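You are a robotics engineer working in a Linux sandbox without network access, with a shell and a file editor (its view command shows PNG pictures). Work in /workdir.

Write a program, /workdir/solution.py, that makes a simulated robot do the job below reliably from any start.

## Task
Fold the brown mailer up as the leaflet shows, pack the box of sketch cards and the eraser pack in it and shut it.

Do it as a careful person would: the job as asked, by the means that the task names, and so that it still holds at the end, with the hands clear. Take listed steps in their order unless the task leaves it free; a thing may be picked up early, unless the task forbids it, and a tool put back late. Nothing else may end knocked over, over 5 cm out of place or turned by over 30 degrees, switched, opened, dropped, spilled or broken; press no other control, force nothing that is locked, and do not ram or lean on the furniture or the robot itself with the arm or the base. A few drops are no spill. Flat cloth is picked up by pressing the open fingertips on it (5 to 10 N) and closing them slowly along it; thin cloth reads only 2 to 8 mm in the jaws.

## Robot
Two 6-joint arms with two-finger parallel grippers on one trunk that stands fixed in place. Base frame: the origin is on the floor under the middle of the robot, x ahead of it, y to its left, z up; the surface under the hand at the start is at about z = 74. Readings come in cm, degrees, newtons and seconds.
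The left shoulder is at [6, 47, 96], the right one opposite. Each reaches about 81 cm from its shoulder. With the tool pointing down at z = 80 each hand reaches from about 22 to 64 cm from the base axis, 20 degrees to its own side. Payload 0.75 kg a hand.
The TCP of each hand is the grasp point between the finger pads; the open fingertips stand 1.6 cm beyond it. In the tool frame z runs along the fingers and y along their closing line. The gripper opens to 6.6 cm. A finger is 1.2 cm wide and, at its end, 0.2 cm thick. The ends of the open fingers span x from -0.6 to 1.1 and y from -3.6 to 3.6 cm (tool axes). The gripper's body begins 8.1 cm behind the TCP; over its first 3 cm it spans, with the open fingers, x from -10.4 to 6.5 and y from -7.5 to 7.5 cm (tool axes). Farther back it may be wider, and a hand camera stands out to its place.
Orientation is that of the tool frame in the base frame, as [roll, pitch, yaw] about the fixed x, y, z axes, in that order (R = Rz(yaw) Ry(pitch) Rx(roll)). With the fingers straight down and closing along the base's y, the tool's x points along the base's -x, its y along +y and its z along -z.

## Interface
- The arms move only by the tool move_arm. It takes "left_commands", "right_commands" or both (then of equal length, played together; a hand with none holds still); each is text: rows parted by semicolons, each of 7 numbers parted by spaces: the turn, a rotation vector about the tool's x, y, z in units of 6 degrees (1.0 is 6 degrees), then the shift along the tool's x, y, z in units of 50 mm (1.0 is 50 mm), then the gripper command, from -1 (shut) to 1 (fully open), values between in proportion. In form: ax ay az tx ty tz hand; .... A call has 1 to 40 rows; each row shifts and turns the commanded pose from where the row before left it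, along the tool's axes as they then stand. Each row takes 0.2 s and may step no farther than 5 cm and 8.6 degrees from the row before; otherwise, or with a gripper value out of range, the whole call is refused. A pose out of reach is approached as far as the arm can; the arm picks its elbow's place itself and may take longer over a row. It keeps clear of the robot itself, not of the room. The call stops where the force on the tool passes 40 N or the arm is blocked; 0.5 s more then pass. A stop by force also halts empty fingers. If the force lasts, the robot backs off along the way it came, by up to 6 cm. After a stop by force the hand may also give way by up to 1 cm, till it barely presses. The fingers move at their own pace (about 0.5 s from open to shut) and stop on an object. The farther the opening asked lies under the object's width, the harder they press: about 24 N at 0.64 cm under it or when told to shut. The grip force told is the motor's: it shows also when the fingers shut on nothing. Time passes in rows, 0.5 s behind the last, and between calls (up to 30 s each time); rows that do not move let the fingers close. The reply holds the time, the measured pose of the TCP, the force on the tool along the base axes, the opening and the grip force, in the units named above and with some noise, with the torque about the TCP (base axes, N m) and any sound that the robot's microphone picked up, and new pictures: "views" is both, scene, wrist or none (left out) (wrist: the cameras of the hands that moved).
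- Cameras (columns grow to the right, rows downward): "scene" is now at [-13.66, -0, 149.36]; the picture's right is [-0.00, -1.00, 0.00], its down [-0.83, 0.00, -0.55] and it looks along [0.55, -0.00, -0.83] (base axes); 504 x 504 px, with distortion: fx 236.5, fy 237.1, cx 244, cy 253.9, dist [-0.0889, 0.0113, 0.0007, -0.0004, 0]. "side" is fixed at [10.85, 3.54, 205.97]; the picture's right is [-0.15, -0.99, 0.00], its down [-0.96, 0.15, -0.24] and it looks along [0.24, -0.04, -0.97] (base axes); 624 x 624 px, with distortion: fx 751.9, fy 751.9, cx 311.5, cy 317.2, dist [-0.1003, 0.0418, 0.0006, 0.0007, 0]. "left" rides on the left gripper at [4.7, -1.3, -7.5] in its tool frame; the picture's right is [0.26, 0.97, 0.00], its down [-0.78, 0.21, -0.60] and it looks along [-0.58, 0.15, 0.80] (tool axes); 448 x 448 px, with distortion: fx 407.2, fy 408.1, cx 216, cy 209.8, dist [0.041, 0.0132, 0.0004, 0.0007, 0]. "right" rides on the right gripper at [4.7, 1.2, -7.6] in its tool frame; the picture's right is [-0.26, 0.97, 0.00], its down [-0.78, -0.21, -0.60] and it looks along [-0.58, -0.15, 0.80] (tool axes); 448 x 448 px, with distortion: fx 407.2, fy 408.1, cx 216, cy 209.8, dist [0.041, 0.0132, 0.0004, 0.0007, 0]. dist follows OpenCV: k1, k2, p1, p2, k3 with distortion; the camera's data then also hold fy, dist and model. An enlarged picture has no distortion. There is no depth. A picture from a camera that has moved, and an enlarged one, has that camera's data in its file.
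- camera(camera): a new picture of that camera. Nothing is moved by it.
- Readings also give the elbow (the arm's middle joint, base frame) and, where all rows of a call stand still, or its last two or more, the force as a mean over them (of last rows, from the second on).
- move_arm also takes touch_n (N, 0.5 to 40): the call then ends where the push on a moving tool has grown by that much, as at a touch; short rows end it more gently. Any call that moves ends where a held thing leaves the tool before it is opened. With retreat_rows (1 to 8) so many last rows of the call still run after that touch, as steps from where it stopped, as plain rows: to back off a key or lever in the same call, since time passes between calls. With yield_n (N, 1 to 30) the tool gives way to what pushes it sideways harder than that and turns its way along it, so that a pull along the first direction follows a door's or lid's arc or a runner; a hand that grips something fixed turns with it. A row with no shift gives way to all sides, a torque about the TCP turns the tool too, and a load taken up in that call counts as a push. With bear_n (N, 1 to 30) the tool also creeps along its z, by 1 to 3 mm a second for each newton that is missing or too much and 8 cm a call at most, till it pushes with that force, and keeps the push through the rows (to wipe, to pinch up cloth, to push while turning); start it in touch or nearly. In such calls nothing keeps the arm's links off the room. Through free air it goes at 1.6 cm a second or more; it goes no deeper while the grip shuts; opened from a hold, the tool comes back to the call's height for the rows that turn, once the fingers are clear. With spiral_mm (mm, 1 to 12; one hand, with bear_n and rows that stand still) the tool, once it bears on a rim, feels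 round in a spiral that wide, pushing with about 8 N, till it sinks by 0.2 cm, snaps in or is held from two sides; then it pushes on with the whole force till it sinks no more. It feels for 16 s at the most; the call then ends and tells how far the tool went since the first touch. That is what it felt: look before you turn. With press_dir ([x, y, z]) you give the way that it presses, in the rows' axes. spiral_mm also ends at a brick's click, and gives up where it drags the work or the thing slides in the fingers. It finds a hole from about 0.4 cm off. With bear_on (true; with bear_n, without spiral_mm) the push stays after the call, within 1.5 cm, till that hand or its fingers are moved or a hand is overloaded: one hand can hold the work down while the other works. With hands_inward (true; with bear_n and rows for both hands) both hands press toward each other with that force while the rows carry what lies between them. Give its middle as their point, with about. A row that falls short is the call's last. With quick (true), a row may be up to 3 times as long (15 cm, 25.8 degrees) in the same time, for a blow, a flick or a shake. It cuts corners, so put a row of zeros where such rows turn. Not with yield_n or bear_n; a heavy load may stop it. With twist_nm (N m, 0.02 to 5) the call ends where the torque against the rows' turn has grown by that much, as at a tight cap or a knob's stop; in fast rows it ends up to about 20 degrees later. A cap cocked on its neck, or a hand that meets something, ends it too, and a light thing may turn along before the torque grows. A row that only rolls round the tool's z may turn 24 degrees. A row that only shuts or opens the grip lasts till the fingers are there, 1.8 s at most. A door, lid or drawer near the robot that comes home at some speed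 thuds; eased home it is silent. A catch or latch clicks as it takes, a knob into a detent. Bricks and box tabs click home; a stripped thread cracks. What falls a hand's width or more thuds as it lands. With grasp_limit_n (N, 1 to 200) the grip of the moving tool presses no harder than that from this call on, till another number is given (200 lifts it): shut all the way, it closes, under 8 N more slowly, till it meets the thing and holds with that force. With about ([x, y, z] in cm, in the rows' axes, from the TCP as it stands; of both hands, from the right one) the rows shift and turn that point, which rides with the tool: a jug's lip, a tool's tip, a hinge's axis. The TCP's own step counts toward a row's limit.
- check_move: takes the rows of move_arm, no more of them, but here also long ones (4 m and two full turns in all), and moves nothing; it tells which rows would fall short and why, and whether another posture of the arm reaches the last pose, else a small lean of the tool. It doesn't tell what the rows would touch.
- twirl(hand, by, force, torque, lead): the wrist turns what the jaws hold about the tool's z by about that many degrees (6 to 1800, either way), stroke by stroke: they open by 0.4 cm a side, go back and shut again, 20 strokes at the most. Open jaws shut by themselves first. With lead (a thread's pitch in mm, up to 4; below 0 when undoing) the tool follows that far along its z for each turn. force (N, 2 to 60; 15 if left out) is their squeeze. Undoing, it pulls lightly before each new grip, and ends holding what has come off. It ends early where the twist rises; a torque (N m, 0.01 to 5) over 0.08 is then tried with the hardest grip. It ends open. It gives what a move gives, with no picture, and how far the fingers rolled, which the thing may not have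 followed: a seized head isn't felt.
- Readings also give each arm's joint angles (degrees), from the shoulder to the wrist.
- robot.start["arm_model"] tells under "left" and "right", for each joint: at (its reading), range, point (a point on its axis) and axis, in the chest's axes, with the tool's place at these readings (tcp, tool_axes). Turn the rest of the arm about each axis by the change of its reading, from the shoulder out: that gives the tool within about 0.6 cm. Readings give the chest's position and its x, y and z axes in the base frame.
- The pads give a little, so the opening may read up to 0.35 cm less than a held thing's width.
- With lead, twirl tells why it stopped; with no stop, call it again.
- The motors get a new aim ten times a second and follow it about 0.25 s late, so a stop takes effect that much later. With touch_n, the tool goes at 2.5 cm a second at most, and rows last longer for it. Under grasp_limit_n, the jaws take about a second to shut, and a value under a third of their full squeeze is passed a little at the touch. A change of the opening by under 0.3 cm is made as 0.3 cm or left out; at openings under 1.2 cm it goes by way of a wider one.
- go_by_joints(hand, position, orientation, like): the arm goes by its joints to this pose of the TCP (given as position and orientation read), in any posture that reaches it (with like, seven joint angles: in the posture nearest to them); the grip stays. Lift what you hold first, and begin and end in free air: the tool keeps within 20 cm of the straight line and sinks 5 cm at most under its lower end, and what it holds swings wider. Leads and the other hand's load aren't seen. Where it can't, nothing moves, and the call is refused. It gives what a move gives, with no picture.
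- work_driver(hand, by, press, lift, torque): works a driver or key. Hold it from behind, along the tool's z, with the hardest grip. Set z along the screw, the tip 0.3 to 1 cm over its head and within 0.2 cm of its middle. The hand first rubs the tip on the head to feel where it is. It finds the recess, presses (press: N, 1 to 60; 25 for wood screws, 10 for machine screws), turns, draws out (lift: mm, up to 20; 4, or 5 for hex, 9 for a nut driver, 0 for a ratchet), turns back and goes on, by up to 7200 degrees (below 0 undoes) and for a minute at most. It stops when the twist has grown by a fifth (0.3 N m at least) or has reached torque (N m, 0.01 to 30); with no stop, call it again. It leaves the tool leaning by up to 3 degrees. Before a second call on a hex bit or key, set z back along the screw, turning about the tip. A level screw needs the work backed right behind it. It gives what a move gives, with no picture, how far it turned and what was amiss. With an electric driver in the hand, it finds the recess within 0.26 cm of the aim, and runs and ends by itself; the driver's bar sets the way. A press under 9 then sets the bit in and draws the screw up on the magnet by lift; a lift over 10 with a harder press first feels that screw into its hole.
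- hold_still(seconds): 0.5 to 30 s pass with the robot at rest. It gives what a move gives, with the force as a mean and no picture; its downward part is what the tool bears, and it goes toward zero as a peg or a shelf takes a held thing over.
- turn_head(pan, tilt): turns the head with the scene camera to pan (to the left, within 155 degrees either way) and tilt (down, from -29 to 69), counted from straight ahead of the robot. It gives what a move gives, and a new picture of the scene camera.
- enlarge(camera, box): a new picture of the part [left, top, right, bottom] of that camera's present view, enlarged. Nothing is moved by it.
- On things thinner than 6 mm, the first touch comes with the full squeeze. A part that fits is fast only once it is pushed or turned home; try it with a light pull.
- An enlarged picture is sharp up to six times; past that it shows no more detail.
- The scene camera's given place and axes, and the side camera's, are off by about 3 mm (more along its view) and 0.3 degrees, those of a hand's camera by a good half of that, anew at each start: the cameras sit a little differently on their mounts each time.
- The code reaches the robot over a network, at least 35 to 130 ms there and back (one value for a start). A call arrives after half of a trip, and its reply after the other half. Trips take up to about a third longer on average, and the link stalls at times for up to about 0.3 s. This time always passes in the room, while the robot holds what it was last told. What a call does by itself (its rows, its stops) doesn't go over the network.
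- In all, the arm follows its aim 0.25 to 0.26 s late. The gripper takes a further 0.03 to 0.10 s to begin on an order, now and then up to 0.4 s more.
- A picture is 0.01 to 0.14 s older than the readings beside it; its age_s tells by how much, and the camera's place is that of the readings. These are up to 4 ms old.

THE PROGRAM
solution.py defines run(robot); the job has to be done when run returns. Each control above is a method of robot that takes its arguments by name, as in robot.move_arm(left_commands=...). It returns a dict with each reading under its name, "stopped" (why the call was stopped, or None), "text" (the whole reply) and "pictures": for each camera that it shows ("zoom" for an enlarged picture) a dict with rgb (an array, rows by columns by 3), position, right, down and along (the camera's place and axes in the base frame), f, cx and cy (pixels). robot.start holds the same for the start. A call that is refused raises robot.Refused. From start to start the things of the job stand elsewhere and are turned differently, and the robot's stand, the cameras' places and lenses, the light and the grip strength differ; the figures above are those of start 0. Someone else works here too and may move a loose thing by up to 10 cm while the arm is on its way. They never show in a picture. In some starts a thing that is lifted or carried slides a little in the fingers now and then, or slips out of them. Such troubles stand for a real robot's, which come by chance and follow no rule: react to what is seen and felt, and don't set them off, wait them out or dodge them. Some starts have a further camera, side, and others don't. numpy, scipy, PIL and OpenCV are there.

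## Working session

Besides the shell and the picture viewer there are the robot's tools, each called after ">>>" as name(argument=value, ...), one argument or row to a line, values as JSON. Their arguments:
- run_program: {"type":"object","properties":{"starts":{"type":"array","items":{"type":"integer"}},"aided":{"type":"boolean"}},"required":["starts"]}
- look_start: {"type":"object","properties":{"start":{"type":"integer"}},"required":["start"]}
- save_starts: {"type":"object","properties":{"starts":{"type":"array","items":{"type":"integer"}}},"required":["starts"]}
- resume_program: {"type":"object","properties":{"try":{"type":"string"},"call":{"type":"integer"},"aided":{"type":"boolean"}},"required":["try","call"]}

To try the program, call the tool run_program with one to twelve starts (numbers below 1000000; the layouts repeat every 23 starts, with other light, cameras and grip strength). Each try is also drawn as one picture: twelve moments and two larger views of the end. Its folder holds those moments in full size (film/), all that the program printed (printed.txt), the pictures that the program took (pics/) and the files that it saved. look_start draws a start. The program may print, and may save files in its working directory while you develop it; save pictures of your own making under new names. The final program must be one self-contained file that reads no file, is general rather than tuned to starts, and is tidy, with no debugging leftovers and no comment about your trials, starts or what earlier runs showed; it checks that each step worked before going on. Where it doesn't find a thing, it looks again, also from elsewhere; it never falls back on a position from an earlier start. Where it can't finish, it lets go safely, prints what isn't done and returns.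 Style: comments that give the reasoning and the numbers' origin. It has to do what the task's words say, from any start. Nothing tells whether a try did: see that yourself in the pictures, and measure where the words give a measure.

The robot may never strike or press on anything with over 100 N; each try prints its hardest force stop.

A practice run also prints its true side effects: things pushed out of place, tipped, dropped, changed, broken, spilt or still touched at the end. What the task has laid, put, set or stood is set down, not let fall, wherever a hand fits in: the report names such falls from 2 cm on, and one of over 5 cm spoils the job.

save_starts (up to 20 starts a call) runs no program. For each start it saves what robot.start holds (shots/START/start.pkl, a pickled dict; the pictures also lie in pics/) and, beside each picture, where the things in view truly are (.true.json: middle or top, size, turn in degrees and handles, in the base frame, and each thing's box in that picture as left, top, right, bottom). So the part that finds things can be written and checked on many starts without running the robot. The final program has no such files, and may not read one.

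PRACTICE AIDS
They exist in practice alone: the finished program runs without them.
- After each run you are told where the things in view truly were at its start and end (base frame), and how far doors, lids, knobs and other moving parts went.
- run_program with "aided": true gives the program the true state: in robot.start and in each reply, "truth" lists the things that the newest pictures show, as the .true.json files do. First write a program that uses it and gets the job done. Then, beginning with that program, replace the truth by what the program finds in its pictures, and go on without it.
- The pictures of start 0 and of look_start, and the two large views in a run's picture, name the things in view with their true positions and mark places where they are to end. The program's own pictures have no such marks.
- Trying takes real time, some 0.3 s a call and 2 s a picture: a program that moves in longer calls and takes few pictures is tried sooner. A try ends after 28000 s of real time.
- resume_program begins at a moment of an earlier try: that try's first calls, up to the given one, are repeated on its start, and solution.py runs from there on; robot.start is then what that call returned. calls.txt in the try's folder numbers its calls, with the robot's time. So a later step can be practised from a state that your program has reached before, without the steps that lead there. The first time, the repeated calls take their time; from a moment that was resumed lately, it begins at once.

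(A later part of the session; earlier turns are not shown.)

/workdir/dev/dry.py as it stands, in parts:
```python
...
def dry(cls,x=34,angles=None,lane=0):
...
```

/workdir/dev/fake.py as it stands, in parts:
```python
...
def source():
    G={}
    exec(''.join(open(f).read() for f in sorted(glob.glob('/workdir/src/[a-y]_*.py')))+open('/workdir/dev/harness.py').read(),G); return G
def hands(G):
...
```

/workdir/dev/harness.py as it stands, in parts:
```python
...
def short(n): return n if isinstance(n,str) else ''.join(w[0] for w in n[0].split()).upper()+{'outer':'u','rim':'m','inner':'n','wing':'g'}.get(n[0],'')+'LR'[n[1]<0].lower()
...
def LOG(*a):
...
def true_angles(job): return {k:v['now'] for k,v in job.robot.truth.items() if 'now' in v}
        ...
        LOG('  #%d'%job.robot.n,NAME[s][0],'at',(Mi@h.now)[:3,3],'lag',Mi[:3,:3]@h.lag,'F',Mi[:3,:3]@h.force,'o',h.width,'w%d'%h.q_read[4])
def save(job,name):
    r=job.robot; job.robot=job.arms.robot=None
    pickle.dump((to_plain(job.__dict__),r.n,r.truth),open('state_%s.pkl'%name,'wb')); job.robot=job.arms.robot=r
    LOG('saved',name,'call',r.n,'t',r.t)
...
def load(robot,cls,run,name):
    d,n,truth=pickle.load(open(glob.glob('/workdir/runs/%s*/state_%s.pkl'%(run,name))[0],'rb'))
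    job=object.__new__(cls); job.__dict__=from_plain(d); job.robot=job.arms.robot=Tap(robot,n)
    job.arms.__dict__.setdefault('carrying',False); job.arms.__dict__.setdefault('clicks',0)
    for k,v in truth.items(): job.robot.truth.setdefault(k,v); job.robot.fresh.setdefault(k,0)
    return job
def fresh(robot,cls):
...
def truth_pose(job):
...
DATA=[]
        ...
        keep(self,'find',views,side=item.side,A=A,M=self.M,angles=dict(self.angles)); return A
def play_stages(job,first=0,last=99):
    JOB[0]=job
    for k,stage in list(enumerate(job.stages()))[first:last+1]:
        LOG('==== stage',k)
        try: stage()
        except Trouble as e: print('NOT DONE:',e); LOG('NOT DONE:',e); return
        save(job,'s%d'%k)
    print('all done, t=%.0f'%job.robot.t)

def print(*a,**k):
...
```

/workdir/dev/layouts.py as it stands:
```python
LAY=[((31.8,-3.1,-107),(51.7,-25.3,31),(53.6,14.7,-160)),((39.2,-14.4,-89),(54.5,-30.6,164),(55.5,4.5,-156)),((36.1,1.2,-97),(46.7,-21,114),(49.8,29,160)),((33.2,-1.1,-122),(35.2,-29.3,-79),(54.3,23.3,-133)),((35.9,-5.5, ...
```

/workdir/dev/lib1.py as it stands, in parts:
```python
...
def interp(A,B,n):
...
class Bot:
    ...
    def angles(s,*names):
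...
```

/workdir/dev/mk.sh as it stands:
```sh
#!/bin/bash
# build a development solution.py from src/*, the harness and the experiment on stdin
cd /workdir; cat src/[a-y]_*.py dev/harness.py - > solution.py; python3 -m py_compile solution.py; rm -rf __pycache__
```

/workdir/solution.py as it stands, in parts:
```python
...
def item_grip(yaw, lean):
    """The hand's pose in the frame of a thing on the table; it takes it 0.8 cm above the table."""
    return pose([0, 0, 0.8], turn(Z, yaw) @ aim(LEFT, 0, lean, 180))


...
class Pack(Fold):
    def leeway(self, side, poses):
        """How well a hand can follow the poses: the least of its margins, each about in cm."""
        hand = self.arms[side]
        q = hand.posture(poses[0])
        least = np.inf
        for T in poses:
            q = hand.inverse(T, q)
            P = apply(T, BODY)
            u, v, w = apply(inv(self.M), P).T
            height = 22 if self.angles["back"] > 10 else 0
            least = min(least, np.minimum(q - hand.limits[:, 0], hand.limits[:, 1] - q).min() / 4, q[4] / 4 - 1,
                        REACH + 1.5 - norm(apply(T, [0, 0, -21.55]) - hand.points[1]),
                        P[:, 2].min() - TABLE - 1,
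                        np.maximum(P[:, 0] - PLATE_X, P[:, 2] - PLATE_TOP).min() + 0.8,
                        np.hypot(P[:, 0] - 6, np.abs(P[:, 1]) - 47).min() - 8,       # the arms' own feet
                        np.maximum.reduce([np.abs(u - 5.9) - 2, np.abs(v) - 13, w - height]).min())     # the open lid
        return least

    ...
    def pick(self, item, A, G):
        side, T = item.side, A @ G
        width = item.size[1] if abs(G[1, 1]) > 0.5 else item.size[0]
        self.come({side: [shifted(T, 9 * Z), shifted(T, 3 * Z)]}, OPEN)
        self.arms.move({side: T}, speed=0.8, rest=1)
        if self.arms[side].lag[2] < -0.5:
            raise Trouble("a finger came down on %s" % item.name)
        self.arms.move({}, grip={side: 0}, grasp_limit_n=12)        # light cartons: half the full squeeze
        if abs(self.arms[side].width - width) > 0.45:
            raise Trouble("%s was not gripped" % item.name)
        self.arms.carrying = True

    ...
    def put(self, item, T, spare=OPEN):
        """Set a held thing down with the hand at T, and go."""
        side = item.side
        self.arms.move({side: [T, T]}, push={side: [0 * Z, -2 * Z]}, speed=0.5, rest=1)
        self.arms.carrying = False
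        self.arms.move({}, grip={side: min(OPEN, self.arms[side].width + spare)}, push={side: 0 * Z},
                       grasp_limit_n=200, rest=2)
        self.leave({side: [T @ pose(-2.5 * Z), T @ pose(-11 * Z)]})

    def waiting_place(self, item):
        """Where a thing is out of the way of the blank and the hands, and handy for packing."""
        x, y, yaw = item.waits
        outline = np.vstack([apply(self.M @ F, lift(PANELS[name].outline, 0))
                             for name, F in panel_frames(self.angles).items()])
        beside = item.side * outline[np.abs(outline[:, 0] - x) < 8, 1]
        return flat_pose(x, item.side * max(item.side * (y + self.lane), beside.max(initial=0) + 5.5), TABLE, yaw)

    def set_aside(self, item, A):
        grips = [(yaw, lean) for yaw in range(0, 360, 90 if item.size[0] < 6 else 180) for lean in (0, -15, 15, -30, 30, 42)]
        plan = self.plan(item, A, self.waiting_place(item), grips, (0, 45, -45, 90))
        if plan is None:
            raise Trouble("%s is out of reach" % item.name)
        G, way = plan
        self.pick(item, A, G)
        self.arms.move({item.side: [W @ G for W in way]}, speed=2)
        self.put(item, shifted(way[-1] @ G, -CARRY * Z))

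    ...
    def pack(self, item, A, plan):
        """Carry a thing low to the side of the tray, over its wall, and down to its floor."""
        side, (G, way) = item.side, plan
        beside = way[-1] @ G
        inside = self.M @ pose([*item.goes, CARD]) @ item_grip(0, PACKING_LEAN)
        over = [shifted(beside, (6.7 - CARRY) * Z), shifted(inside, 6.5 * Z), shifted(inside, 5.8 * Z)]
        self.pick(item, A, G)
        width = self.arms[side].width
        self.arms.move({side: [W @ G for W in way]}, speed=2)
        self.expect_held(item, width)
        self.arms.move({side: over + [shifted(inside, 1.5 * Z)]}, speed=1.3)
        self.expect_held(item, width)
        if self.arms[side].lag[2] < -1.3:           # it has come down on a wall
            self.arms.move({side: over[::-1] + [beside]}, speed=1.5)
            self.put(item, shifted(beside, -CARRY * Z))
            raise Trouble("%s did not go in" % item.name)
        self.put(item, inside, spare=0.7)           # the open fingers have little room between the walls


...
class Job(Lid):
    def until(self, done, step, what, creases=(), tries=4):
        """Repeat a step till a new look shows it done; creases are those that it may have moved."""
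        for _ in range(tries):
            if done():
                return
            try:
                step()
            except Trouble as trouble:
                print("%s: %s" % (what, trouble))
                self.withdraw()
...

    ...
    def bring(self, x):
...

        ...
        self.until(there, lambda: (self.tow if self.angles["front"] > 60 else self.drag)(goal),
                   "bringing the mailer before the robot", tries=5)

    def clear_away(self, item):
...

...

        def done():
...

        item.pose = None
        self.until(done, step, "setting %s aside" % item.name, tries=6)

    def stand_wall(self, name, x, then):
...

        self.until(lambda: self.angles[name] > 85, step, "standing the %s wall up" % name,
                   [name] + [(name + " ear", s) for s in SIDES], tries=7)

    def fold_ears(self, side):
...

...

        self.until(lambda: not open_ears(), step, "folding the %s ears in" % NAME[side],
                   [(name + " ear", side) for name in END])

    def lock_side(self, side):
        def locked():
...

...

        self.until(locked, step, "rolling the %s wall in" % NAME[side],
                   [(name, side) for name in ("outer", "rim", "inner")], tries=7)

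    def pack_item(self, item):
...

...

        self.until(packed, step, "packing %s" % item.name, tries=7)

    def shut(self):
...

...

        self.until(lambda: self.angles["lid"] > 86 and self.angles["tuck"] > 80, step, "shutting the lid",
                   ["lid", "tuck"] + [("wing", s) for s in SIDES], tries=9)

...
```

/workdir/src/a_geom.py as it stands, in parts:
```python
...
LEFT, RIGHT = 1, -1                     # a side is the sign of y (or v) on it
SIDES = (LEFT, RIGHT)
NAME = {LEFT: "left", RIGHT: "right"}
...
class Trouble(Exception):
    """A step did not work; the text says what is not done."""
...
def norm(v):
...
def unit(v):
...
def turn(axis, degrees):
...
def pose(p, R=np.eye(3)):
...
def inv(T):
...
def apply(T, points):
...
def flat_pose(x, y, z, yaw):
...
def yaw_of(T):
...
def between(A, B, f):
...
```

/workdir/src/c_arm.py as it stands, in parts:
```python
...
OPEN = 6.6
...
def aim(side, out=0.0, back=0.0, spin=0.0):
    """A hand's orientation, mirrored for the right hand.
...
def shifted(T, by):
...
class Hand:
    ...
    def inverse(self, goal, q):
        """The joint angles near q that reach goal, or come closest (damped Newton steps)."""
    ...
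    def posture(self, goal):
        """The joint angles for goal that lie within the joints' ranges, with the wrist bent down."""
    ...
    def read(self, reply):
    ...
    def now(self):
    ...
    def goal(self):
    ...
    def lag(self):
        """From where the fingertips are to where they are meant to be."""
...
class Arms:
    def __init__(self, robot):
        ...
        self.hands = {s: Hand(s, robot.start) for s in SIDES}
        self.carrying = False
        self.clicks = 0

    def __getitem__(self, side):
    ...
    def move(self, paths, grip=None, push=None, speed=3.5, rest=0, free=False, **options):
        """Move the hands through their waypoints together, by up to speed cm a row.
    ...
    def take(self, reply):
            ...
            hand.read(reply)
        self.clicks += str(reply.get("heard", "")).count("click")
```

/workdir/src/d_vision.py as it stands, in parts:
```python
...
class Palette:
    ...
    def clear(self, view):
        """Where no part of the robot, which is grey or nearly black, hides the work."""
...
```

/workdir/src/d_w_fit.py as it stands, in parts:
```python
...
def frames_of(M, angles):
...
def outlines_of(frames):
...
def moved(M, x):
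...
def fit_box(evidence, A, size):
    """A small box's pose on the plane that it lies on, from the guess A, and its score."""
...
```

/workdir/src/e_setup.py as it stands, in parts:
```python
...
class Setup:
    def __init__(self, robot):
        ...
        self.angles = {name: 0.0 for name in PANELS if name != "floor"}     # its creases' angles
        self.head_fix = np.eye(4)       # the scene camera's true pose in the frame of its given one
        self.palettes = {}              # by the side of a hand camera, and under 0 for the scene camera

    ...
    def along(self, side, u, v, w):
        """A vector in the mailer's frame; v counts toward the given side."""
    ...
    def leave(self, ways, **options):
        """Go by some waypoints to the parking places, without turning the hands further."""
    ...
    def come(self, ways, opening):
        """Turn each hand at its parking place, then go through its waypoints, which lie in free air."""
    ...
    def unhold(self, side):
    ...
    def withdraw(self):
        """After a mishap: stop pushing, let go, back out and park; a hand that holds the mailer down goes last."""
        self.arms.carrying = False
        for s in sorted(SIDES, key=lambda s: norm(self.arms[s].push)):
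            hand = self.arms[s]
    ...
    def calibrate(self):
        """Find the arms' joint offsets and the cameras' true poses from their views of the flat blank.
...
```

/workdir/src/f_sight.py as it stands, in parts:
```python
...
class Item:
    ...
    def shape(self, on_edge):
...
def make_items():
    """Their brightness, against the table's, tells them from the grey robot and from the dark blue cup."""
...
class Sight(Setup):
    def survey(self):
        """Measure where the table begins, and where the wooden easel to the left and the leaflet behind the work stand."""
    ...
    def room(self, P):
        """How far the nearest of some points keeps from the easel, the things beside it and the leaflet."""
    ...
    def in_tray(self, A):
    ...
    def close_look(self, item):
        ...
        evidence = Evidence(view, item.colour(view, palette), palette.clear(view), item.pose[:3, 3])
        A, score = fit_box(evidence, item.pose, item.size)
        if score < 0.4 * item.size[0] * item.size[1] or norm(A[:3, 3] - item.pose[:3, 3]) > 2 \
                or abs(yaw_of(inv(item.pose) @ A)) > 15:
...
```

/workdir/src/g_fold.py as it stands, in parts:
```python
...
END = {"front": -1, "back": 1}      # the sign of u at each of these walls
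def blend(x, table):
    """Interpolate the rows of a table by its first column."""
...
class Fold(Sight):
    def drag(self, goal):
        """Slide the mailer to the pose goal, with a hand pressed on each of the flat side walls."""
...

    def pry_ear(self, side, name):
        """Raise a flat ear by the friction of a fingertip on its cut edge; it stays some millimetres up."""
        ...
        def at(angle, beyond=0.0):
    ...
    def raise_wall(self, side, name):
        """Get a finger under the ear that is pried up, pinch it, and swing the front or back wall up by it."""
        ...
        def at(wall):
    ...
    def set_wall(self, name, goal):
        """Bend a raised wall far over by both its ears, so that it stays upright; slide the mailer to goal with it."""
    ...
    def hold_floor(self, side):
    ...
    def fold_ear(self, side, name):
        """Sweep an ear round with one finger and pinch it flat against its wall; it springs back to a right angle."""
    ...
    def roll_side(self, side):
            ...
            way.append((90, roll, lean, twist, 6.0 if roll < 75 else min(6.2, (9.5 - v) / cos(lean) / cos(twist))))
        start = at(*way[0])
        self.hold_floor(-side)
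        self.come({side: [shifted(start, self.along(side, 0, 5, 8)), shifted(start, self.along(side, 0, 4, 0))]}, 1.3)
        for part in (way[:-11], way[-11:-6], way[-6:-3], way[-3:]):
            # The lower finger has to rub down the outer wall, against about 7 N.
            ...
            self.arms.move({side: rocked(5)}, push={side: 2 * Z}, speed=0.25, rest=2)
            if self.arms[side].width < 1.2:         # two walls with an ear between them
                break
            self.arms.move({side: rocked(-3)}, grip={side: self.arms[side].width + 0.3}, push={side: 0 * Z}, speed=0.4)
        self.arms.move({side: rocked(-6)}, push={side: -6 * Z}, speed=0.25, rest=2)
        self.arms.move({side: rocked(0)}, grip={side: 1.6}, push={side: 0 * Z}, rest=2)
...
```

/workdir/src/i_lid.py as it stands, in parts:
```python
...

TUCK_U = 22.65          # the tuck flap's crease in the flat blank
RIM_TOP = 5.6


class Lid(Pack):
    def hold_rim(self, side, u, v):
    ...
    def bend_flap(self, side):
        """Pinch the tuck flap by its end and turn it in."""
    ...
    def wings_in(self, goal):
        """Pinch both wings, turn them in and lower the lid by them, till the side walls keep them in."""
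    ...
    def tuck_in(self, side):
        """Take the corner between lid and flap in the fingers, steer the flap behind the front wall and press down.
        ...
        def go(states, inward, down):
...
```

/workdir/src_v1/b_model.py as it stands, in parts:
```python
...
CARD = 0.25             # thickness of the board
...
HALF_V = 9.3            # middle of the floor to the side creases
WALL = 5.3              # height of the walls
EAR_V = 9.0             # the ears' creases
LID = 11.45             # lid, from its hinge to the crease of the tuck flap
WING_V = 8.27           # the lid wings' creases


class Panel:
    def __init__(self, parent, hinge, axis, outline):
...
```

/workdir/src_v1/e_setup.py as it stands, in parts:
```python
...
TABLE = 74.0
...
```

```bash
cd /workdir; python3 - <<'EOF'
s=open('src/g_fold.py').read()
a=s.index("    def drag(self, goal):"); b=s.index("    def pry_ear(")
s=s[:a]+'''    def locked(self, side):
        return side in self.latched and self.angles["outer", side] > 82 \\
            and self.angles["rim", side] + self.angles["inner", side] > 165

    def drag(self, goal):
        """Slide the mailer to the pose goal, with a hand pressed on each side of it."""
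        def spot(s):
            if self.locked(s):
                return pose([-2.5, s * 9.0, RIM_TOP], aim(s, 24, -5, 90))
            if self.angles["outer", s] > 12:
                return pose([-1.7, s * 4.5, CARD], aim(s, 22, -8, 90))
            return pose([4 if self.angles["back"] < 10 else 0, s * 13, CARD], aim(s, 18, 0, 0))     # under its middle

        track = [between(self.M, goal, f) for f in (0, 0.25, 0.5, 0.75, 1)]
        # Over the flat blank the hands need not turn with it.
        ways = {s: [pose((M @ spot(s))[:3, 3], (M if self.angles["front"] > 30 else np.eye(4))[:3, :3] @ spot(s)[:3, :3])
                    for M in track] for s in SIDES}
        above = {s: self.along(s, 0, 3 * self.locked(s), 8) for s in SIDES}
        self.come({s: [shifted(ways[s][0], above[s]), shifted(ways[s][0], above[s] / 8)] for s in SIDES}, 0)
        self.arms.move({s: ways[s][:1] * 2 for s in SIDES}, push={s: [0 * Z, -7 * Z] for s in SIDES}, speed=0.5)
        ends = {s: ways[s][-1][:3, 3] - self.arms[s].lag for s in SIDES}
        self.arms.move({s: ways[s][1:] for s in SIDES}, speed=0.8)
        for _ in range(2):          # friction holds the soft arms back
            miss = {s: np.clip(ends[s] - self.arms[s].now[:3, 3], -1.5, 1.5) * [1, 1, 0] for s in SIDES}
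            if max(map(norm, miss.values())) > 0.3:
                self.arms.move({s: shifted(self.arms[s].goal, miss[s]) for s in SIDES}, speed=0.3)
        slack = {s: shifted(self.arms[s].goal, -self.arms[s].lag * [1, 1, 0]) for s in SIDES}
        self.leave({s: [T, T, shifted(T, above[s] / 8), shifted(T, above[s])] for s, T in slack.items()},
                   push={s: [-7 * Z, 0 * Z] for s in SIDES})
        self.M = goal

'''+s[b:]
s=s.replace('''            if self.arms[side].width < 1.2:         # two walls with an ear between them
                break
''','''            if self.arms[side].width < 1.2:         # two walls with an ear between them
                self.latched.add(side)
                break
''')
s=s.replace('''        start = at(*way[0])
        self.hold_floor(-side)
''','''        start = at(*way[0])
        self.latched.discard(side)
        self.hold_floor(-side)
''')
open('src/g_fold.py','w').write(s)

s=open('src/b_model.py').read()
s=s.replace('''WING_V = 8.27           # the lid wings' creases
''','''WING_V = 8.27           # the lid wings' creases
TUCK_U = 22.65          # the tuck flap's crease
RIM_TOP = 5.6           # height of a finished side wall
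''').replace('''WALL = 5.3              # height of the walls
''','').replace('''LID = 11.45             # lid, from its hinge to the crease of the tuck flap
''','')
open('src/b_model.py','w').write(s)

s=open('src/i_lid.py').read()
s=s.replace('''TUCK_U = 22.65          # the tuck flap's crease in the flat blank
RIM_TOP = 5.6


''','')
open('src/i_lid.py','w').write(s)

s=open('src/e_setup.py').read()
s=s.replace('''        self.head_fix = np.eye(4) ''','''        self.latched = set()            # the sides whose walls were felt to be home
        self.head_fix = np.eye(4) ''')
open('src/e_setup.py','w').write(s)
EOF
cat > src/h_pack.py <<'EOF'
# ---------------------------------------------------------------------------
# Moving the two things that are to be packed
# ---------------------------------------------------------------------------

# The outermost corners of a hand, from its fingertips: the fingers' rail, the two cameras and the wrist.
BODY = np.array([(x, y * way, z) for way in SIDES for x, y, z in (
    (1.9, 7.5, -8.9), (-1.9, 7.5, -8.9), (-10.5, 2.2, -11.2), (-11.7, 2.2, -13.7), (6.4, 2.4, -9.8),
    (0, 3.8, -16), (3.8 * way, 0, -22), (0, 3.8, -22))])
FINGERS = np.array([(x, y * way, z) for way in SIDES for x, y, z in ((0, 3.5, 0), (2, 5.7, -5.3), (-2.3, 5.7, -5.3))])
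REACH = 58.5                            # from a shoulder to its wrist, which lies 21.55 behind the fingertips
PLATE_X, PLATE_TOP = 18.3, 82.2         # the front edge of the plate that the arms stand on
PACKING_LEAN = -14                      # keeps the hand's camera off the open lid
CARRY = 1.2                             # things travel so low that a slip does no harm


def item_grip(yaw, lean):
    """The hand's pose in the frame of a thing on the table; it takes it 0.8 cm above the table."""
    return pose([0, 0, 0.8], turn(Z, yaw) @ aim(LEFT, 0, lean, 180))


class Pack(Fold):
    def leeway(self, side, poses):
        """How well a hand can follow the poses: the least of its margins, each about in cm."""
        hand = self.arms[side]
        q = hand.posture(poses[0])
        least = np.inf
        for T in poses:
            q = hand.inverse(T, q)
            P, wrist = apply(T, BODY), apply(T, [0, 0, -21.55])
            forearm = wrist + 10 * unit(hand.points[1] + 30 * Z - wrist) - 3 * Z
            u, v, w = apply(inv(self.M), P).T
            height = 22 if self.angles["back"] > 10 else 0
            least = min(least, np.minimum(q - hand.limits[:, 0], hand.limits[:, 1] - q).min() / 4, q[4] / 4 - 1,
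                        REACH + 1.5 - norm(wrist - hand.points[1]),
                        P[:, 2].min() - TABLE - 1,
                        np.maximum(P[:, 0] - PLATE_X, P[:, 2] - PLATE_TOP).min() + 0.8,
                        np.hypot(P[:, 0] - 6, np.abs(P[:, 1]) - 47).min() - 8,       # the arms' own feet
                        self.room(np.vstack([P, apply(T, FINGERS), forearm])) + 0.5,
                        np.maximum.reduce([np.abs(u - 5.9) - 2, np.abs(v) - 13, w - height]).min())     # the open lid
        return least

    def carry_way(self, A, B, yaw):
        """A thing's poses from A to B, turning by yaw; it first goes sideways where the easel is in the way."""
        corner = np.array([self.easel_x - 9, self.easel_y - 10])
        a, b = A[:2, 3], B[:2, 3]
        round_easel = a[0] > corner[0] > b[0] and np.interp(self.easel_x, (b[0], a[0]), (b[1], a[1])) > corner[1] + 3
        via = np.array([corner[0], min(a[1], corner[1] + 3)]) if round_easel else (a + b) / 2
        return [flat_pose(*blend(f, [(0, *a), (0.4, *via), (0.8, *b)]), TABLE + CARRY,
                          yaw_of(A) + yaw * max(0, (f - 0.3) / 0.7))        # the turn comes late, away from where it lay
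                for f in np.linspace(0, 1, 11)]

    def plan(self, item, B, grips, slews=(0,)):
        """The best grip and way to take a thing to B, either end ahead or slewed; None if there is none."""
        A, best = item.pose, (np.inf, None)
        for yaw, lean in grips:
            G = item_grip(yaw, lean)
            if self.leeway(item.side, [shifted(A @ G, 9 * Z), A @ G]) < 1.5:
                continue
            for slew in slews:
                least = (yaw_of(B) + slew - yaw_of(A) + 90) % 180 - 90
                for turned in (least, least - 180, least + 180):
                    way = self.carry_way(A, B, turned)
                    cost = abs(turned) / 60 + abs(lean) / 10 + abs(slew) / 4 + 0.5 * (yaw % 180 > 0)
                    if len(slews) == 1 and (way[-1] @ G)[:3, 0] @ B[:3, 0] < 0:
                        continue            # for packing, the hand has to arrive the one way round
                    if cost < best[0]:
                        margin = min(self.leeway(item.side, [W @ G for W in way]),
                                     self.room(np.vstack([apply(W, CORNERS * item.size) for W in way[1:]])) + 1)
                        cost += 3 * max(0, 3.5 - margin)
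                        if margin > 1.5 and cost < best[0]:
                            best = cost, (G, way)
        return best[1]

    def pick(self, item, G):
        side, hand = item.side, self.arms[item.side]
        self.come({side: [shifted(item.pose @ G, 10 * Z), shifted(item.pose @ G, 5 * Z)]}, OPEN)
        T = self.close_look(item) @ G
        self.arms.move({side: [shifted(T, 3.5 * Z), shifted(T, 1.8 * Z)]}, speed=0.8, rest=1)
        T = shifted(T, hand.lag * [1, 1, 0])
        self.arms.move({side: [shifted(T, 1.5 * Z), T]}, speed=0.5, rest=1)
        if hand.lag[2] < -0.5:
            raise Trouble("a finger came down on %s" % item.name)
        self.arms.move({}, grip={side: 0}, grasp_limit_n=12)        # light cartons: half the full squeeze
        self.width = item.size[1] if abs(G[1, 1]) > 0.5 else item.size[0]
        self.expect_held(item)
        self.arms.carrying = side

    def expect_held(self, item):
        if abs(self.arms[item.side].width - self.width) > 0.45:
            self.arms.carrying = None
            raise Trouble("%s is not in the fingers" % item.name)

    def put(self, item, T, spare=OPEN):
        """Set a held thing down with the hand at T, and go."""
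        side = item.side
        self.arms.move({side: [T, T]}, push={side: [0 * Z, -2 * Z]}, speed=0.5, rest=1)
        self.arms.carrying = None
        self.arms.move({}, grip={side: min(OPEN, self.arms[side].width + spare)}, push={side: 0 * Z},
                       grasp_limit_n=200, rest=2)
        self.leave({side: [T @ pose(-2.5 * Z), T @ pose(-11 * Z)]})

    def slide(self, item, by):
        """Drag a thing with the shut fingertips on its top, where they cannot take it; one on its edge falls flat by it."""
        side, top = item.side, apply(item.pose, item.shape(item.on_edge)[2] * Z)
        away = np.degrees(np.arctan2(*(top - self.arms[side].points[1])[1::-1]))

        def way(bearing, lean, spin):
            T = pose(top, turn(Z, away + bearing) @ aim(side, 0, -lean, spin))
            return [shifted(T, 6 * Z), T, shifted(T, by)]

        options = [(bearing, lean, spin) for lean in (0, 15, 28, 40) for bearing in (0, -25, 25) for spin in (0, 90, 180, -90)]
        margins = [min(3.0, self.leeway(side, way(*option))) for option in options]
        if max(margins) < 1:
            raise Trouble("%s is out of reach" % item.name)
        above, first, last = way(*options[int(np.argmax(margins))])
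        self.come({side: [shifted(above, 4 * Z), above]}, 0)
        self.close_look(item)
        self.arms.move({side: [shifted(first, 0.5 * Z), first, first]}, push={side: [0 * Z, 0 * Z, -5 * Z]}, speed=0.6)
        self.arms.move({side: last}, speed=0.6)
        self.unhold(side)

    def waiting_place(self, item):
        """Where a thing is out of the way of the blank and the hands, and handy for packing."""
        x, y, yaw = item.waits
        outline = np.vstack(outlines_of(frames_of(self.M, self.angles)))
        beside = item.side * outline[np.abs(outline[:, 0] - x) < 8, 1]
        return flat_pose(max(x, self.table_x + 4), item.side * max(item.side * (y + self.lane), beside.max(initial=0) + 5.5),
                         TABLE, yaw)

    def set_aside(self, item):
        if item.on_edge:
            return self.slide(item, 3 * item.pose[:3, 1] * np.sign(item.pose[:3, 1] @ (self.M - item.pose)[:3, 3]))
        grips = [(yaw, lean) for yaw in range(0, 360, 90 if item.size[0] < 6 else 180) for lean in (0, -15, 15, -30, 30)]
        plan = self.plan(item, self.waiting_place(item), grips, (0, 45, -45, 90))
        if plan is None:
            return self.slide(item, 7 * unit([40, item.side * 16, 0] - item.pose[:3, 3] * [1, 1, 0]))
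        G, way = plan
        self.pick(item, G)
        self.arms.move({item.side: [W @ G for W in way]}, speed=2)
        self.expect_held(item)
        self.put(item, shifted(way[-1] @ G, -CARRY * Z))

    def pack(self, item):
        """Carry a thing low to the side of the tray, over its wall, and down to its floor."""
        side, inside = item.side, self.M @ pose([*item.goes, CARD])
        if self.in_tray(item.pose):
            return self.slide(item, (inside - item.pose)[:3, 3])
        plan = None if item.on_edge else self.plan(item, self.M @ pose([-2, side * 17, 0]),
                                                   [(0, PACKING_LEAN), (180, PACKING_LEAN)])
        if plan is None:
            return self.set_aside(item)
        G, way = plan
        beside, inside = way[-1] @ G, inside @ item_grip(0, PACKING_LEAN)
        over = [shifted(beside, (6.7 - CARRY) * Z), shifted(inside, 6.5 * Z), shifted(inside, 5.8 * Z)]
        self.pick(item, G)
        self.arms.move({side: [W @ G for W in way]}, speed=2)
        self.expect_held(item)
        self.expect_unmoved()
        self.arms.move({side: over + [shifted(inside, 1.5 * Z)]}, speed=1.3)
        self.expect_held(item)
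        if self.arms[side].lag[2] < -1.3:           # it has come down on a wall
            self.arms.move({side: over[::-1] + [beside]}, speed=1.5)
            raise Trouble("%s did not go in" % item.name)
        self.put(item, inside, spare=0.7)           # the open fingers have little room between the walls


EOF
cat > src/j_job.py <<'EOF'
# ---------------------------------------------------------------------------
# The job, in the leaflet's order
# ---------------------------------------------------------------------------

WORK_X = 39.5           # here the hands clear both the robot's plate and the easel
SHUTTING_PLACE = flat_pose(47.5, -1.5, TABLE, 0)        # leaves the wrists room between the box and the robot


class Job(Lid):
    def until(self, done, step, what, creases=(), tries=4):
        """Repeat a step till a new look shows it done; creases are those that it may have moved."""
        for _ in range(tries):
            if done():
                return
            try:
                step()
            except Trouble as trouble:
                print("%s: %s" % (what, trouble))
                self.withdraw()
            self.look(creases)
        if not done():
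            raise Trouble(what)

    def station(self, x):
        return flat_pose(x, self.lane, TABLE, 0)

    def bring(self, goal):
        """Get the mailer square to the robot, at a place where both hands have room."""
        def there():
            return norm(self.M[:3, 3] - goal[:3, 3]) < 1.6 and abs(yaw_of(self.M)) < 4.5

        self.until(there, lambda: self.drag(goal), "bringing the mailer before the robot", tries=5)

    def clear_away(self, item):
        def waits():
            self.find(item)
            A, B = item.pose, self.waiting_place(item)
            return norm(A[:2, 3] - B[:2, 3]) < 3 and not item.on_edge

        self.until(waits, lambda: self.set_aside(item), "setting %s aside" % item.name, tries=7)

    def stand_wall(self, name, x, then):
        def step():
            self.bring(self.station(x if self.angles[name] < 50 or abs(self.M[0, 3] - then) > 2 else then))
            if self.angles[name] >= 55:
                return self.set_wall(name, self.station(then))
            if self.angles[name] < 6:
                self.pry_ear(RIGHT, name)
            self.raise_wall(RIGHT, name)

        self.until(lambda: self.angles[name] > 85, step, "standing the %s wall up" % name,
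                   [name] + [(name + " ear", s) for s in SIDES], tries=7)

    def fold_ears(self, side):
        def open_ears():
            return [name for name in END if self.angles[name + " ear", side] < 78]

        def step():
            self.bring(self.station(WORK_X))
            self.hold_floor(-side)
            for name in open_ears():
                self.fold_ear(side, name)
            self.unhold(-side)

        self.until(lambda: not open_ears(), step, "folding the %s ears in" % NAME[side],
                   [(name + " ear", side) for name in END])

    def lock_side(self, side):
        def step():
            self.bring(self.station(WORK_X))
            (self.lift_side if self.angles["outer", side] < 27 else self.roll_side)(side)

        self.until(lambda: self.locked(side), step, "rolling the %s wall in" % NAME[side],
                   [("outer", side), ("inner", side)], tries=7)

    def pack_item(self, item):
        def packed():
            self.find(item)
            u, v, _ = apply(inv(self.M) @ item.pose, CORNERS * item.size).T
            return not item.on_edge and np.abs(v).max() < 8.0 and -5.3 < u.min() and u.max() < 6.2      # clear of wings and flap

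        def step():
            self.bring(self.station(WORK_X))
            self.pack(item)

        self.until(packed, step, "packing %s" % item.name, tries=7)

    def shut(self):
        def wings_held():
            return self.angles["lid"] > 18 and min(self.angles["wing", s] for s in SIDES) > 65

        def step():
            if wings_held():
                self.bring(SHUTTING_PLACE)
                self.tuck_in(RIGHT)
            elif self.angles["tuck"] < 35:
                self.bring(self.station(WORK_X))
                self.bend_flap(RIGHT)
            else:
                if norm(self.M[:3, 3] - SHUTTING_PLACE[:3, 3]) > 2:
                    self.bring(self.station(WORK_X))
                self.wings_in(SHUTTING_PLACE)

        self.until(lambda: self.angles["lid"] > 86 and self.angles["tuck"] > 80, step, "shutting the lid",
                   ["lid", "tuck"] + [("wing", s) for s in SIDES], tries=9)

    def prepare(self):
        self.calibrate()
        self.survey()
        # The work stays on the robot's middle line, or right of it where the easel stands near.
        self.lane = float(np.clip(self.easel_y - 34, -5.5, 0))
        self.first_x = float(np.clip(self.M[0, 3] + 1, 32.5, 34))       # the flat lid must stop short of the leaflet

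    def stages(self):
        items = make_items()
        return ([self.prepare] + [partial(self.clear_away, item) for item in items]
                + [lambda: self.stand_wall("back", self.first_x, 35.5), lambda: self.stand_wall("front", WORK_X, WORK_X)]
                + [partial(step, s) for step in (self.fold_ears, self.lock_side) for s in SIDES]
                + [partial(self.pack_item, item) for item in items] + [self.shut])


EOF
python3 - <<'EOF'
s=open('/workdir/src/e_setup.py').read()
s=s.replace('''        self.arms.carrying = False
        for s in sorted(''','''        s, self.arms.carrying = self.arms.carrying, None
        with contextlib.suppress(Trouble):      # a held thing is first lowered till it rests on something
            while s and self.arms[s].width > 3 and self.arms[s].lag[2] > -0.5 and self.arms[s].goal[2, 3] > TABLE + 0.7:
                self.arms.move({s: shifted(self.arms[s].goal, -0.6 * Z)}, rest=1)
        for s in sorted(''')
open('/workdir/src/e_setup.py','w').write(s)
s=open('/workdir/src/c_arm.py').read()
s=s.replace('''        self.carrying = False
        self.clicks = 0
''','''        self.carrying = None            # the side of a hand that carries a thing
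''').replace('''        self.clicks += str(reply.get("heard", "")).count("click")
''','\n\n')
open('/workdir/src/c_arm.py','w').write(s)
s=open('/workdir/src/f_sight.py').read()
s=s.replace("A, score = fit_box(evidence, item.pose, item.size)","A, score = fit_box(evidence, item.pose, item.shape(item.on_edge))").replace("if score < 0.4 * item.size[0] * item.size[1] or","if score < 0.4 * item.shape(item.on_edge)[:2].prod() or")
open('/workdir/src/f_sight.py','w').write(s)

s=open('/workdir/dev/harness.py').read()
a=s.index("DATA=[]"); b=s.index("def play_stages")
s=s[:a]+'''DATA=[]
def pack_view(v): return dict(png=cv2.imencode('.png',v.rgb)[1],f=v.f,centre=v.centre,dist=v.dist,given=v.given,pose=v.pose)
def keep(job,kind,**more):
    """a record for working on the vision offline"""
    R=job.robot; DATA.append(dict(kind=kind,n=R.n,views=[pack_view(v) for v in VIEWS],hands=[(h.now,h.opening) for h in job.arms.hands.values()],
        truth=copy.deepcopy(R.truth),fresh=dict(R.fresh),D=getattr(job,'D',None),palettes={k:dict(vars(p)) for k,p in job.palettes.items()},**more))
    pickle.dump(DATA[-1],open('data2.pkl','ab')); DATA.clear(); VIEWS.clear()
VIEWS=[]
TRUE_NAME={RIGHT:'box of sketch cards',LEFT:'eraser pack'}
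def aided_M(job):
    x=truth_pose(job); return job.D@flat_pose(x[0],x[1],74,x[2])
def aided_item(job,item):
    t=job.robot.truth[TRUE_NAME[item.side]]; return job.D@flat_pose(t['centre'][0],t['centre'][1],t['foot_top_z'][0],t['yaw'])
def P3(T): return '(%.2f %.2f %.1f)'%(T[0,3],T[1,3],yaw_of(T))
class Logged:
    """uses no truth; logs it where there is some"""
    def zoom(self,*a):
        v=super().zoom(*a); VIEWS.append(v); return v
    def hand_view(self,*a):
        v=super().hand_view(*a); VIEWS.append(v); return v
    def prepare(self):
        super().prepare(); self.D=None
        if self.robot.truth: x=truth_pose(self); self.D=self.M@inv(flat_pose(x[0],x[1],74,x[2])); LOG('D',P3(self.D))
        LOG('M',P3(self.M),'easel %.1f %.1f leaflet %.1f table %.1f'%(self.easel_x,self.easel_y,self.leaflet_x,self.table_x))
        for s in SIDES: LOG('offsets',self.arms[s].offsets,'mount',self.arms[s].mount[:3,3])
        for k,p in self.palettes.items(): LOG('palette',k,np.array(list(vars(p).values()))*[100,100,1,100,100])
        keep(self,'prepare',M=self.M)
    def misfit(self,*a):
        m=super().misfit(*a); self._mis=getattr(self,'_mis',[])+[round(float(m),1)]; return m
    def look(self,creases=()):
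        prior=dict(M0=self.M,angles0=dict(self.angles),creases=list(creases)); self._mis=[]; VIEWS.clear()
        try: super().look(creases)
        finally:
            R=self.robot; ta=true_angles(self); o=''
            if self.D is not None: o='err '+P3(inv(aided_M(self))@self.M)+' tilt %s'%R.truth['brown mailer']['tilt']
            LOG('LOOK #%d t%.0f'%(R.n,R.t),P3(self.M),o,'misfit',self._mis,' '.join('%s=%.0f'%(short(k),a)+('/%.0f'%ta[k] if R.fresh.get(k)==R.n and abs(ta[k]-a)>3 else '') for k,a in self.angles.items() if k in creases or abs(a-prior['angles0'][k])>3 or R.fresh.get(k)==R.n and abs(ta[k]-a)>7))
            keep(self,'look',M=self.M,angles=dict(self.angles),**prior)
    def expect_unmoved(self):
        VIEWS.clear()
        try: super().expect_unmoved()
        finally:
            if VIEWS:
                if self.D is not None and norm((aided_M(self)-self.M)[:3,3])>.5: LOG('UNMOVED? true',P3(aided_M(self)),'taken',P3(self.M))
                keep(self,'unmoved',M=self.M,angles=dict(self.angles))
    def find(self,item):
        VIEWS.clear()
        try: super().find(item); LOG('FIND',item.name,P3(item.pose),'in M',P3(inv(self.M)@item.pose),'edge'*item.on_edge,'true %s tilt %s'%(P3(aided_item(self,item)),self.robot.truth[TRUE_NAME[item.side]]['tilt']) if self.D is not None else '')
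        finally: keep(self,'find',side=item.side,A=item.pose,M=self.M,angles=dict(self.angles))
    def close_look(self,item):
        VIEWS.clear(); A=None
        try: A=super().close_look(item); LOG('CLOSE',P3(inv(item.pose)@A)); return A
        finally: keep(self,'close',side=item.side,A0=item.pose,A=A,on_edge=item.on_edge)
'''+s[b:]
s=s.replace("    job.arms.__dict__.setdefault('carrying',False); job.arms.__dict__.setdefault('clicks',0)\n","")
s=s.replace("def save(job,name):\n    r=job.robot;","def save(job,name):\n    r=job.robot; job.__dict__.pop('_mis',0);")
open('/workdir/dev/harness.py','w').write(s)
EOF
cat dev/dry.py dev/dry_all.py
```

```text
#!/usr/bin/env python3
"""dry.py <<EOF ... script using j ... EOF : runs the program's motions with ideal arms and reports tight places."""
import sys; sys.path.insert(0,'/workdir/dev'); import fake,numpy as np,cv2,traceback,pickle
G=fake.source(); globals().update({k:v for k,v in G.items() if k[0]!='_'})
NOTES=[]; SHOTS=[]; OBST={}; ONLY=[]
def noted(job,angles):
    def deco(f):
        def g(*a,**k):
            T=f(*a,**k); NOTES.append((T,angles(*a,**k))); return T
        return g
    return deco
G['noted']=noted
for n in ('S','T_','T','LOG','sync'): globals()[n]=G[n]=lambda *a,**k:None
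def hand_cloud(T,o,k=3): return np.vstack([apply(P,fake.PARTS[a]['S'][::k]) for a,P in fake.part_poses(T,o).items()])
def card_gaps(M,ang,T,o):
    F=panel_frames(ang); PP=fake.part_poses(T,o); out={}; c=apply(T,[0,0,-11])
    tips=[apply(T,[0,sg*o/2,0]) for sg in (1,-1)]
    for n in F:
        W=apply(M@F[n],fake.panel_samples(G,n)); W=W[np.linalg.norm(W-c,axis=1)<15]
        if not len(W): continue
        for a,P in PP.items():
            V=W[np.linalg.norm(W-tips[a=='f-'],axis=1)>1.7] if a[0]=='f' else W
            if len(V):
                d=fake.sd(a,P,V).min()-.125
                if d<(.1 if a[0]=='f' else 1.0): out[short(n)+'/'+(a[0] if a[0]=='f' else a)]=min(d,out.get(short(n)+'/'+a[0],9))
    return out
class DryArms(Arms):
    def __init__(s,job):
        s.job=job; s.hands=fake.hands(G); s.quiet=False; s.carrying=False
        for k,h in s.hands.items():
            A=job.parked(k); h.q_goal=h.q_read=h.inverse(A,h.at); h.opening=h.width=OPEN; h.sag=np.zeros(6)
    def play(s,rows,options):
        rows={k:[x[:2] for x in r] for k,r in rows.items()}; n=len(next(iter(rows.values()))); bad={}
        def low(key,v,i):
            if v<bad.get(key,(99,))[0]: bad[key]=(v,i)
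        for i in range(n):
            for k,r in rows.items():
                h=s[k]; T,o=r[i]; q=h.inverse(T,h.q_goal); t=NAME[k][0]+':'
                if np.abs(q-h.q_goal).max()>22: low(t+'jump',-np.abs(q-h.q_goal).max(),i)
                h.q_goal=h.q_read=q; h.opening=o; h.width=max(o,getattr(s,'held',.25))
                reach=norm(T[:3,3]-21.55*T[:3,2]-[6,k*47,96]); m=np.minimum(q-h.limits[:,0],h.limits[:,1]-q)
                if reach>57.5: low(t+'reach',58.5-reach,i)
                if m.min()<10: low(t+'limit%d'%(m.argmin()+1),m.min(),i)
                if q[4]<15: low(t+'pitch',q[4],i)
            if s.quiet or (i%2 and i<n-1): continue
            ang=dict(s.job.angles)
            for k,r in rows.items():
                if NOTES:
                    d=[norm(N[:3,3]-r[i][0][:3,3])+norm(N[:3,:3]-r[i][0][:3,:3]) for N,_ in NOTES]
                    if min(d)<1: ang.update(NOTES[int(np.argmin(d))][1])
            for k,h in s.hands.items():
                T,o=h.goal,h.opening; t=NAME[k][0]+':'
                if k in rows or ang!=s.job.angles:
                    for key,v in card_gaps(s.job.M,ang,T,o).items(): low(t+key,v,i)
                if k in rows:
                    d,a,w=fake.hand_room(T,o)
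                    if d<(1.5 if w=='plate' else .8): low(t+w+'/'+a,d,i)
                    if OBST:
                        W=hand_cloud(T,o)
                        for nm,(B,size) in OBST.items():
                            d=(np.abs(apply(inv(B),W)-[0,0,size[2]/2])-np.array(size)/2).max(1).min()
                            if d<3: low(t+nm,d,i)
            hh=fake.hand_hand(s[1].goal,s[1].opening,s[-1].goal,s[-1].opening)
            if hh[0]<2.5: low('HH/%s/%s'%hh[1:],hh[0],i)
            s.last=ang
        if ONLY: bad={k:v for k,v in bad.items() if any(o in k for o in ONLY)}
        if bad:
            fr=[f for f in traceback.extract_stack() if f.name not in('move','play','<module>','logged_move')]
            print('%s:%s<%s [%d]'%(fr[-1].name if fr else '',(fr[-1].lineno if fr else 0),fr[-2].name if len(fr)>1 else '',n),' '.join('%s=%.1f@%d'%(k,*v) for k,v in bad.items()))
        return {'stopped':None}
    def take(s,reply,moved): pass
class Dummy:
    def __getattr__(s,n): return lambda **k:{}
def dry(cls,x=34,angles=None,lane=0):
    j=object.__new__(cls); j.lane=lane; j.width=lane+34; j.M=flat_pose(x,lane,74,0); j.angles={**{n:0. for n in PANELS if n!='floor'},**(angles or {})}; j.arms=DryArms(j); j.robot=Dummy(); j.dry=True; return j
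def snap(j,ang=None): SHOTS.append((j.M,{**j.angles,**(ang or {})},[(h.goal,h.opening) for h in j.arms.hands.values()]))
exec(sys.stdin.read())
if SHOTS: cv2.imwrite('/workdir/pics/m.png',np.vstack([fake.draw(G,M,a,h,size=300) for M,a,h in SHOTS])[...,::-1])
def all_steps(lane,x0=34,xs=(35.5,39,39,41,47)):
    j=dry(Job,x0,lane=lane)
    j.M=flat_pose(33.2,-1.1,74,-32); j.drag(j.station(x0))
    j.pry_ear(RIGHT,'back'); j.raise_wall(RIGHT,'back'); j.set_wall('back',j.station(xs[0])); j.drag(j.station(xs[1]))
    j.pry_ear(RIGHT,'front'); j.raise_wall(RIGHT,'front'); j.set_wall('front',j.station(xs[2]))
    for s in SIDES: j.hold_floor(-s); j.fold_ear(s,'front'); j.fold_ear(s,'back'); j.unhold(-s)
    for s in SIDES: j.lift_side(s); j.roll_side(s)
    for it in ITEMS:
        T=j.M@pose([*it.goes,CARD])@item_grip(0,PACKING_LEAN); j.come({it.side:[shifted(T,6.5*Z),T]},4)
        j.leave({it.side:[T@pose(-11*Z)]})
    OBST.pop('eraser',0); OBST.pop('cards',0)
    j.M=j.station(xs[3]); j.bend_flap(RIGHT); j.wings_in(flat_pose(xs[4],0,74,0)); j.tuck_in(RIGHT)
```

```bash
cd /workdir; sed -i 's/self\.width = item/self.held_width = item/; s/\.width - self\.width)/.width - self.held_width)/' src/h_pack.py
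python3 - <<'EOF'
s=open('/workdir/dev/dry.py').read()
s=s.replace("j.lane=lane; j.width=lane+34;","j.lane=lane; j.latched=set(); j.easel_x=43.5; j.easel_y=lane+34; j.leaflet_x=65; j.table_x=22; j.expect_unmoved=lambda:None; j.close_look=lambda it:it.pose; j.expect_held=lambda it:None;")
open('/workdir/dev/dry.py','w').write(s)
EOF
cat > /tmp/d1.py <<'EOF'
import time
exec(open('/workdir/dev/layouts.py').read())
YE=[28.5,24.6,40,34.2,24.2,38.6,38,38,37,29,39,40]; XE={4:48}; XL={0:64.4,1:67.6,3:67.6,4:69.2,5:67.2,11:66}
ONLY[:]=['reach','limit','pitch','plate','table','jump','easel','board']
for k,(m,c,e) in enumerate(LAY):
    j=dry(Job,lane=float(np.clip(YE[k]-34,-5.5,0))); j.easel_y=YE[k]; j.easel_x=XE.get(k,43.2); j.leaflet_x=XL.get(k,65); j.M=flat_pose(m[0],m[1],74,m[2]+90)
    OBST.clear(); OBST['easel']=(flat_pose(j.easel_x+6.5,j.easel_y+12,74,0),(13,24,5)); OBST['board']=(flat_pose(j.easel_x+10,j.easel_y+12,74,0),(6,24,16))
    j.arms.quiet=False
    for it,p in zip(make_items(),(c,e)):
        it.pose=flat_pose(p[0],p[1],74,p[2])
        for n in range(3):
            out=[]
            j.pick=lambda item,G_,j=j:(out.append(('grip',round(yaw_of(G_)),round(np.degrees(np.arccos(-G_[2,2]))))),Job.pick(j,item,G_))
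            j.put=lambda item,T,spare=0,j=j:(out.append(P3(T)),Job.put(j,item,T))
            def sl(item,by,j=j): out.append(('slide',by)); Job.slide(j,item,by); item.pose=shifted(item.pose,by)
            j.slide=sl; t=time.time()
            try: j.set_aside(it)
            except Trouble as e_: out.append(str(e_))
            print('==',k,it.name[4:10],p,out)
            if out[0][0]!='slide': break
EOF
time dev/dry.py < /tmp/d1.py
```

```text
== 0 box of (51.7, -25.3, 31) [('grip', 180, 0), '(50.00 -43.50 155.0)']
come:870<pick [28] l:reach=0.1@24
pick:1503<<lambda> [6] l:reach=0.8@0
pick:1505<<lambda> [5] l:reach=0.9@0
pick:1508<<lambda> [3] l:reach=1.0@0
set_aside:1564< [21] l:reach=1.0@0
== 0 eraser (53.6, 14.7, -160) [('grip', 180, 0), '(27.50 27.50 80.0)']
== 1 box of (54.5, -30.6, 164) [('grip', 0, 0), '(50.00 -43.50 155.0)']
== 1 eraser (55.5, 4.5, -156) [('slide', array([-5.62,  4.17,  0.  ]))]
put:1521<<lambda> [5] l:plate/rail=1.1@2
put:1523<<lambda> [5] l:plate/rail=1.1@0
== 1 eraser (55.5, 4.5, -156) [('grip', 180, 15), '(27.50 27.50 80.0)']
== 2 box of (46.7, -21, 114) [('grip', 0, 0), '(50.00 -38.00 155.0)']
== 2 eraser (49.8, 29, 160) [('grip', -90, 0), '(27.50 33.00 -10.0)']
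== 3 box of (35.2, -29.3, -79) [('grip', 0, 0), '(50.00 -38.00 -25.0)']
== 3 eraser (54.3, 23.3, -133) [('grip', 180, 0), '(27.50 33.00 80.0)']
== 4 box of (50.4, -34.3, 160) [('grip', 0, 0), '(50.00 -43.50 155.0)']
slide:1544<sl [12] l:easel=2.7@11 l:board=2.9@11
leave:864<unhold [15] l:easel=2.7@0 l:board=2.9@0
== 4 eraser (63.7, 12.1, 114) [('slide', array([-6.91,  1.14,  0.  ]))]
leave:864<put [10] l:limit5=8.7@9
== 4 eraser (63.7, 12.1, 114) [('grip', -90, 30), '(27.50 27.50 125.0)']
== 5 box of (52.5, -27.2, 132) [('grip', 0, 0), '(50.00 -38.00 155.0)']
come:870<slide [18] l:board=2.9@16
slide:1543<sl [12] l:board=2.9@0
== 5 eraser (61.3, 29.7, 168) [('slide', array([-5.89, -3.79,  0.  ]))]
set_aside:1564< [21] l:board=2.9@6
== 5 eraser (61.3, 29.7, 168) [('grip', 0, 0), '(27.50 33.00 80.0)']
== 6 box of (48.8, -25, -50) [('grip', 0, 0), '(50.00 -38.00 -25.0)']
== 6 eraser (29.8, 25.6, 105) [('grip', 0, 0), '(27.50 33.00 80.0)']
== 7 box of (35.5, -26.8, 113) [('grip', 0, 0), '(50.00 -38.00 155.0)']
== 7 eraser (50, 33.9, 5) [('grip', 90, 30), '(27.50 33.00 170.0)']
== 8 box of (45.2, -25.2, 77) [('grip', 0, 0), '(50.00 -38.00 155.0)']
== 8 eraser (51.1, 20.3, -157) [('grip', 180, 0), '(27.50 33.00 80.0)']
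== 9 box of (50.6, -29.5, 93) [('grip', 0, 0), '(50.00 -43.00 155.0)']
come:870<pick [16] l:board=2.4@14
pick:1503<<lambda> [6] l:board=2.4@0
pick:1505<<lambda> [5] l:board=2.4@0
pick:1508<<lambda> [3] l:board=2.4@0
set_aside:1564< [25] l:board=2.4@2
== 9 eraser (54, 19.8, -167) [('grip', -90, 0), '(27.50 28.00 170.0)']
== 10 box of (44, -31.3, -50) [('grip', 0, 0), '(50.00 -38.00 -25.0)']
== 10 eraser (53.5, 23.2, 83) [('grip', 0, 0), '(27.50 33.00 80.0)']
== 11 box of (54.8, -19.6, 155) [('grip', 0, 0), '(50.00 -38.00 155.0)']
== 11 eraser (55.1, 31.8, -24) [('grip', 90, 15), '(27.50 33.00 170.0)']
real	0m18.881s
user	0m18.496s
sys	0m0.161s
```

```bash
cd /workdir; dev/mk.sh <<'EOF'
class J(Logged,Job): pass
def run(robot): play_stages(fresh(robot,J))
EOF
```

```text
(no output)
```

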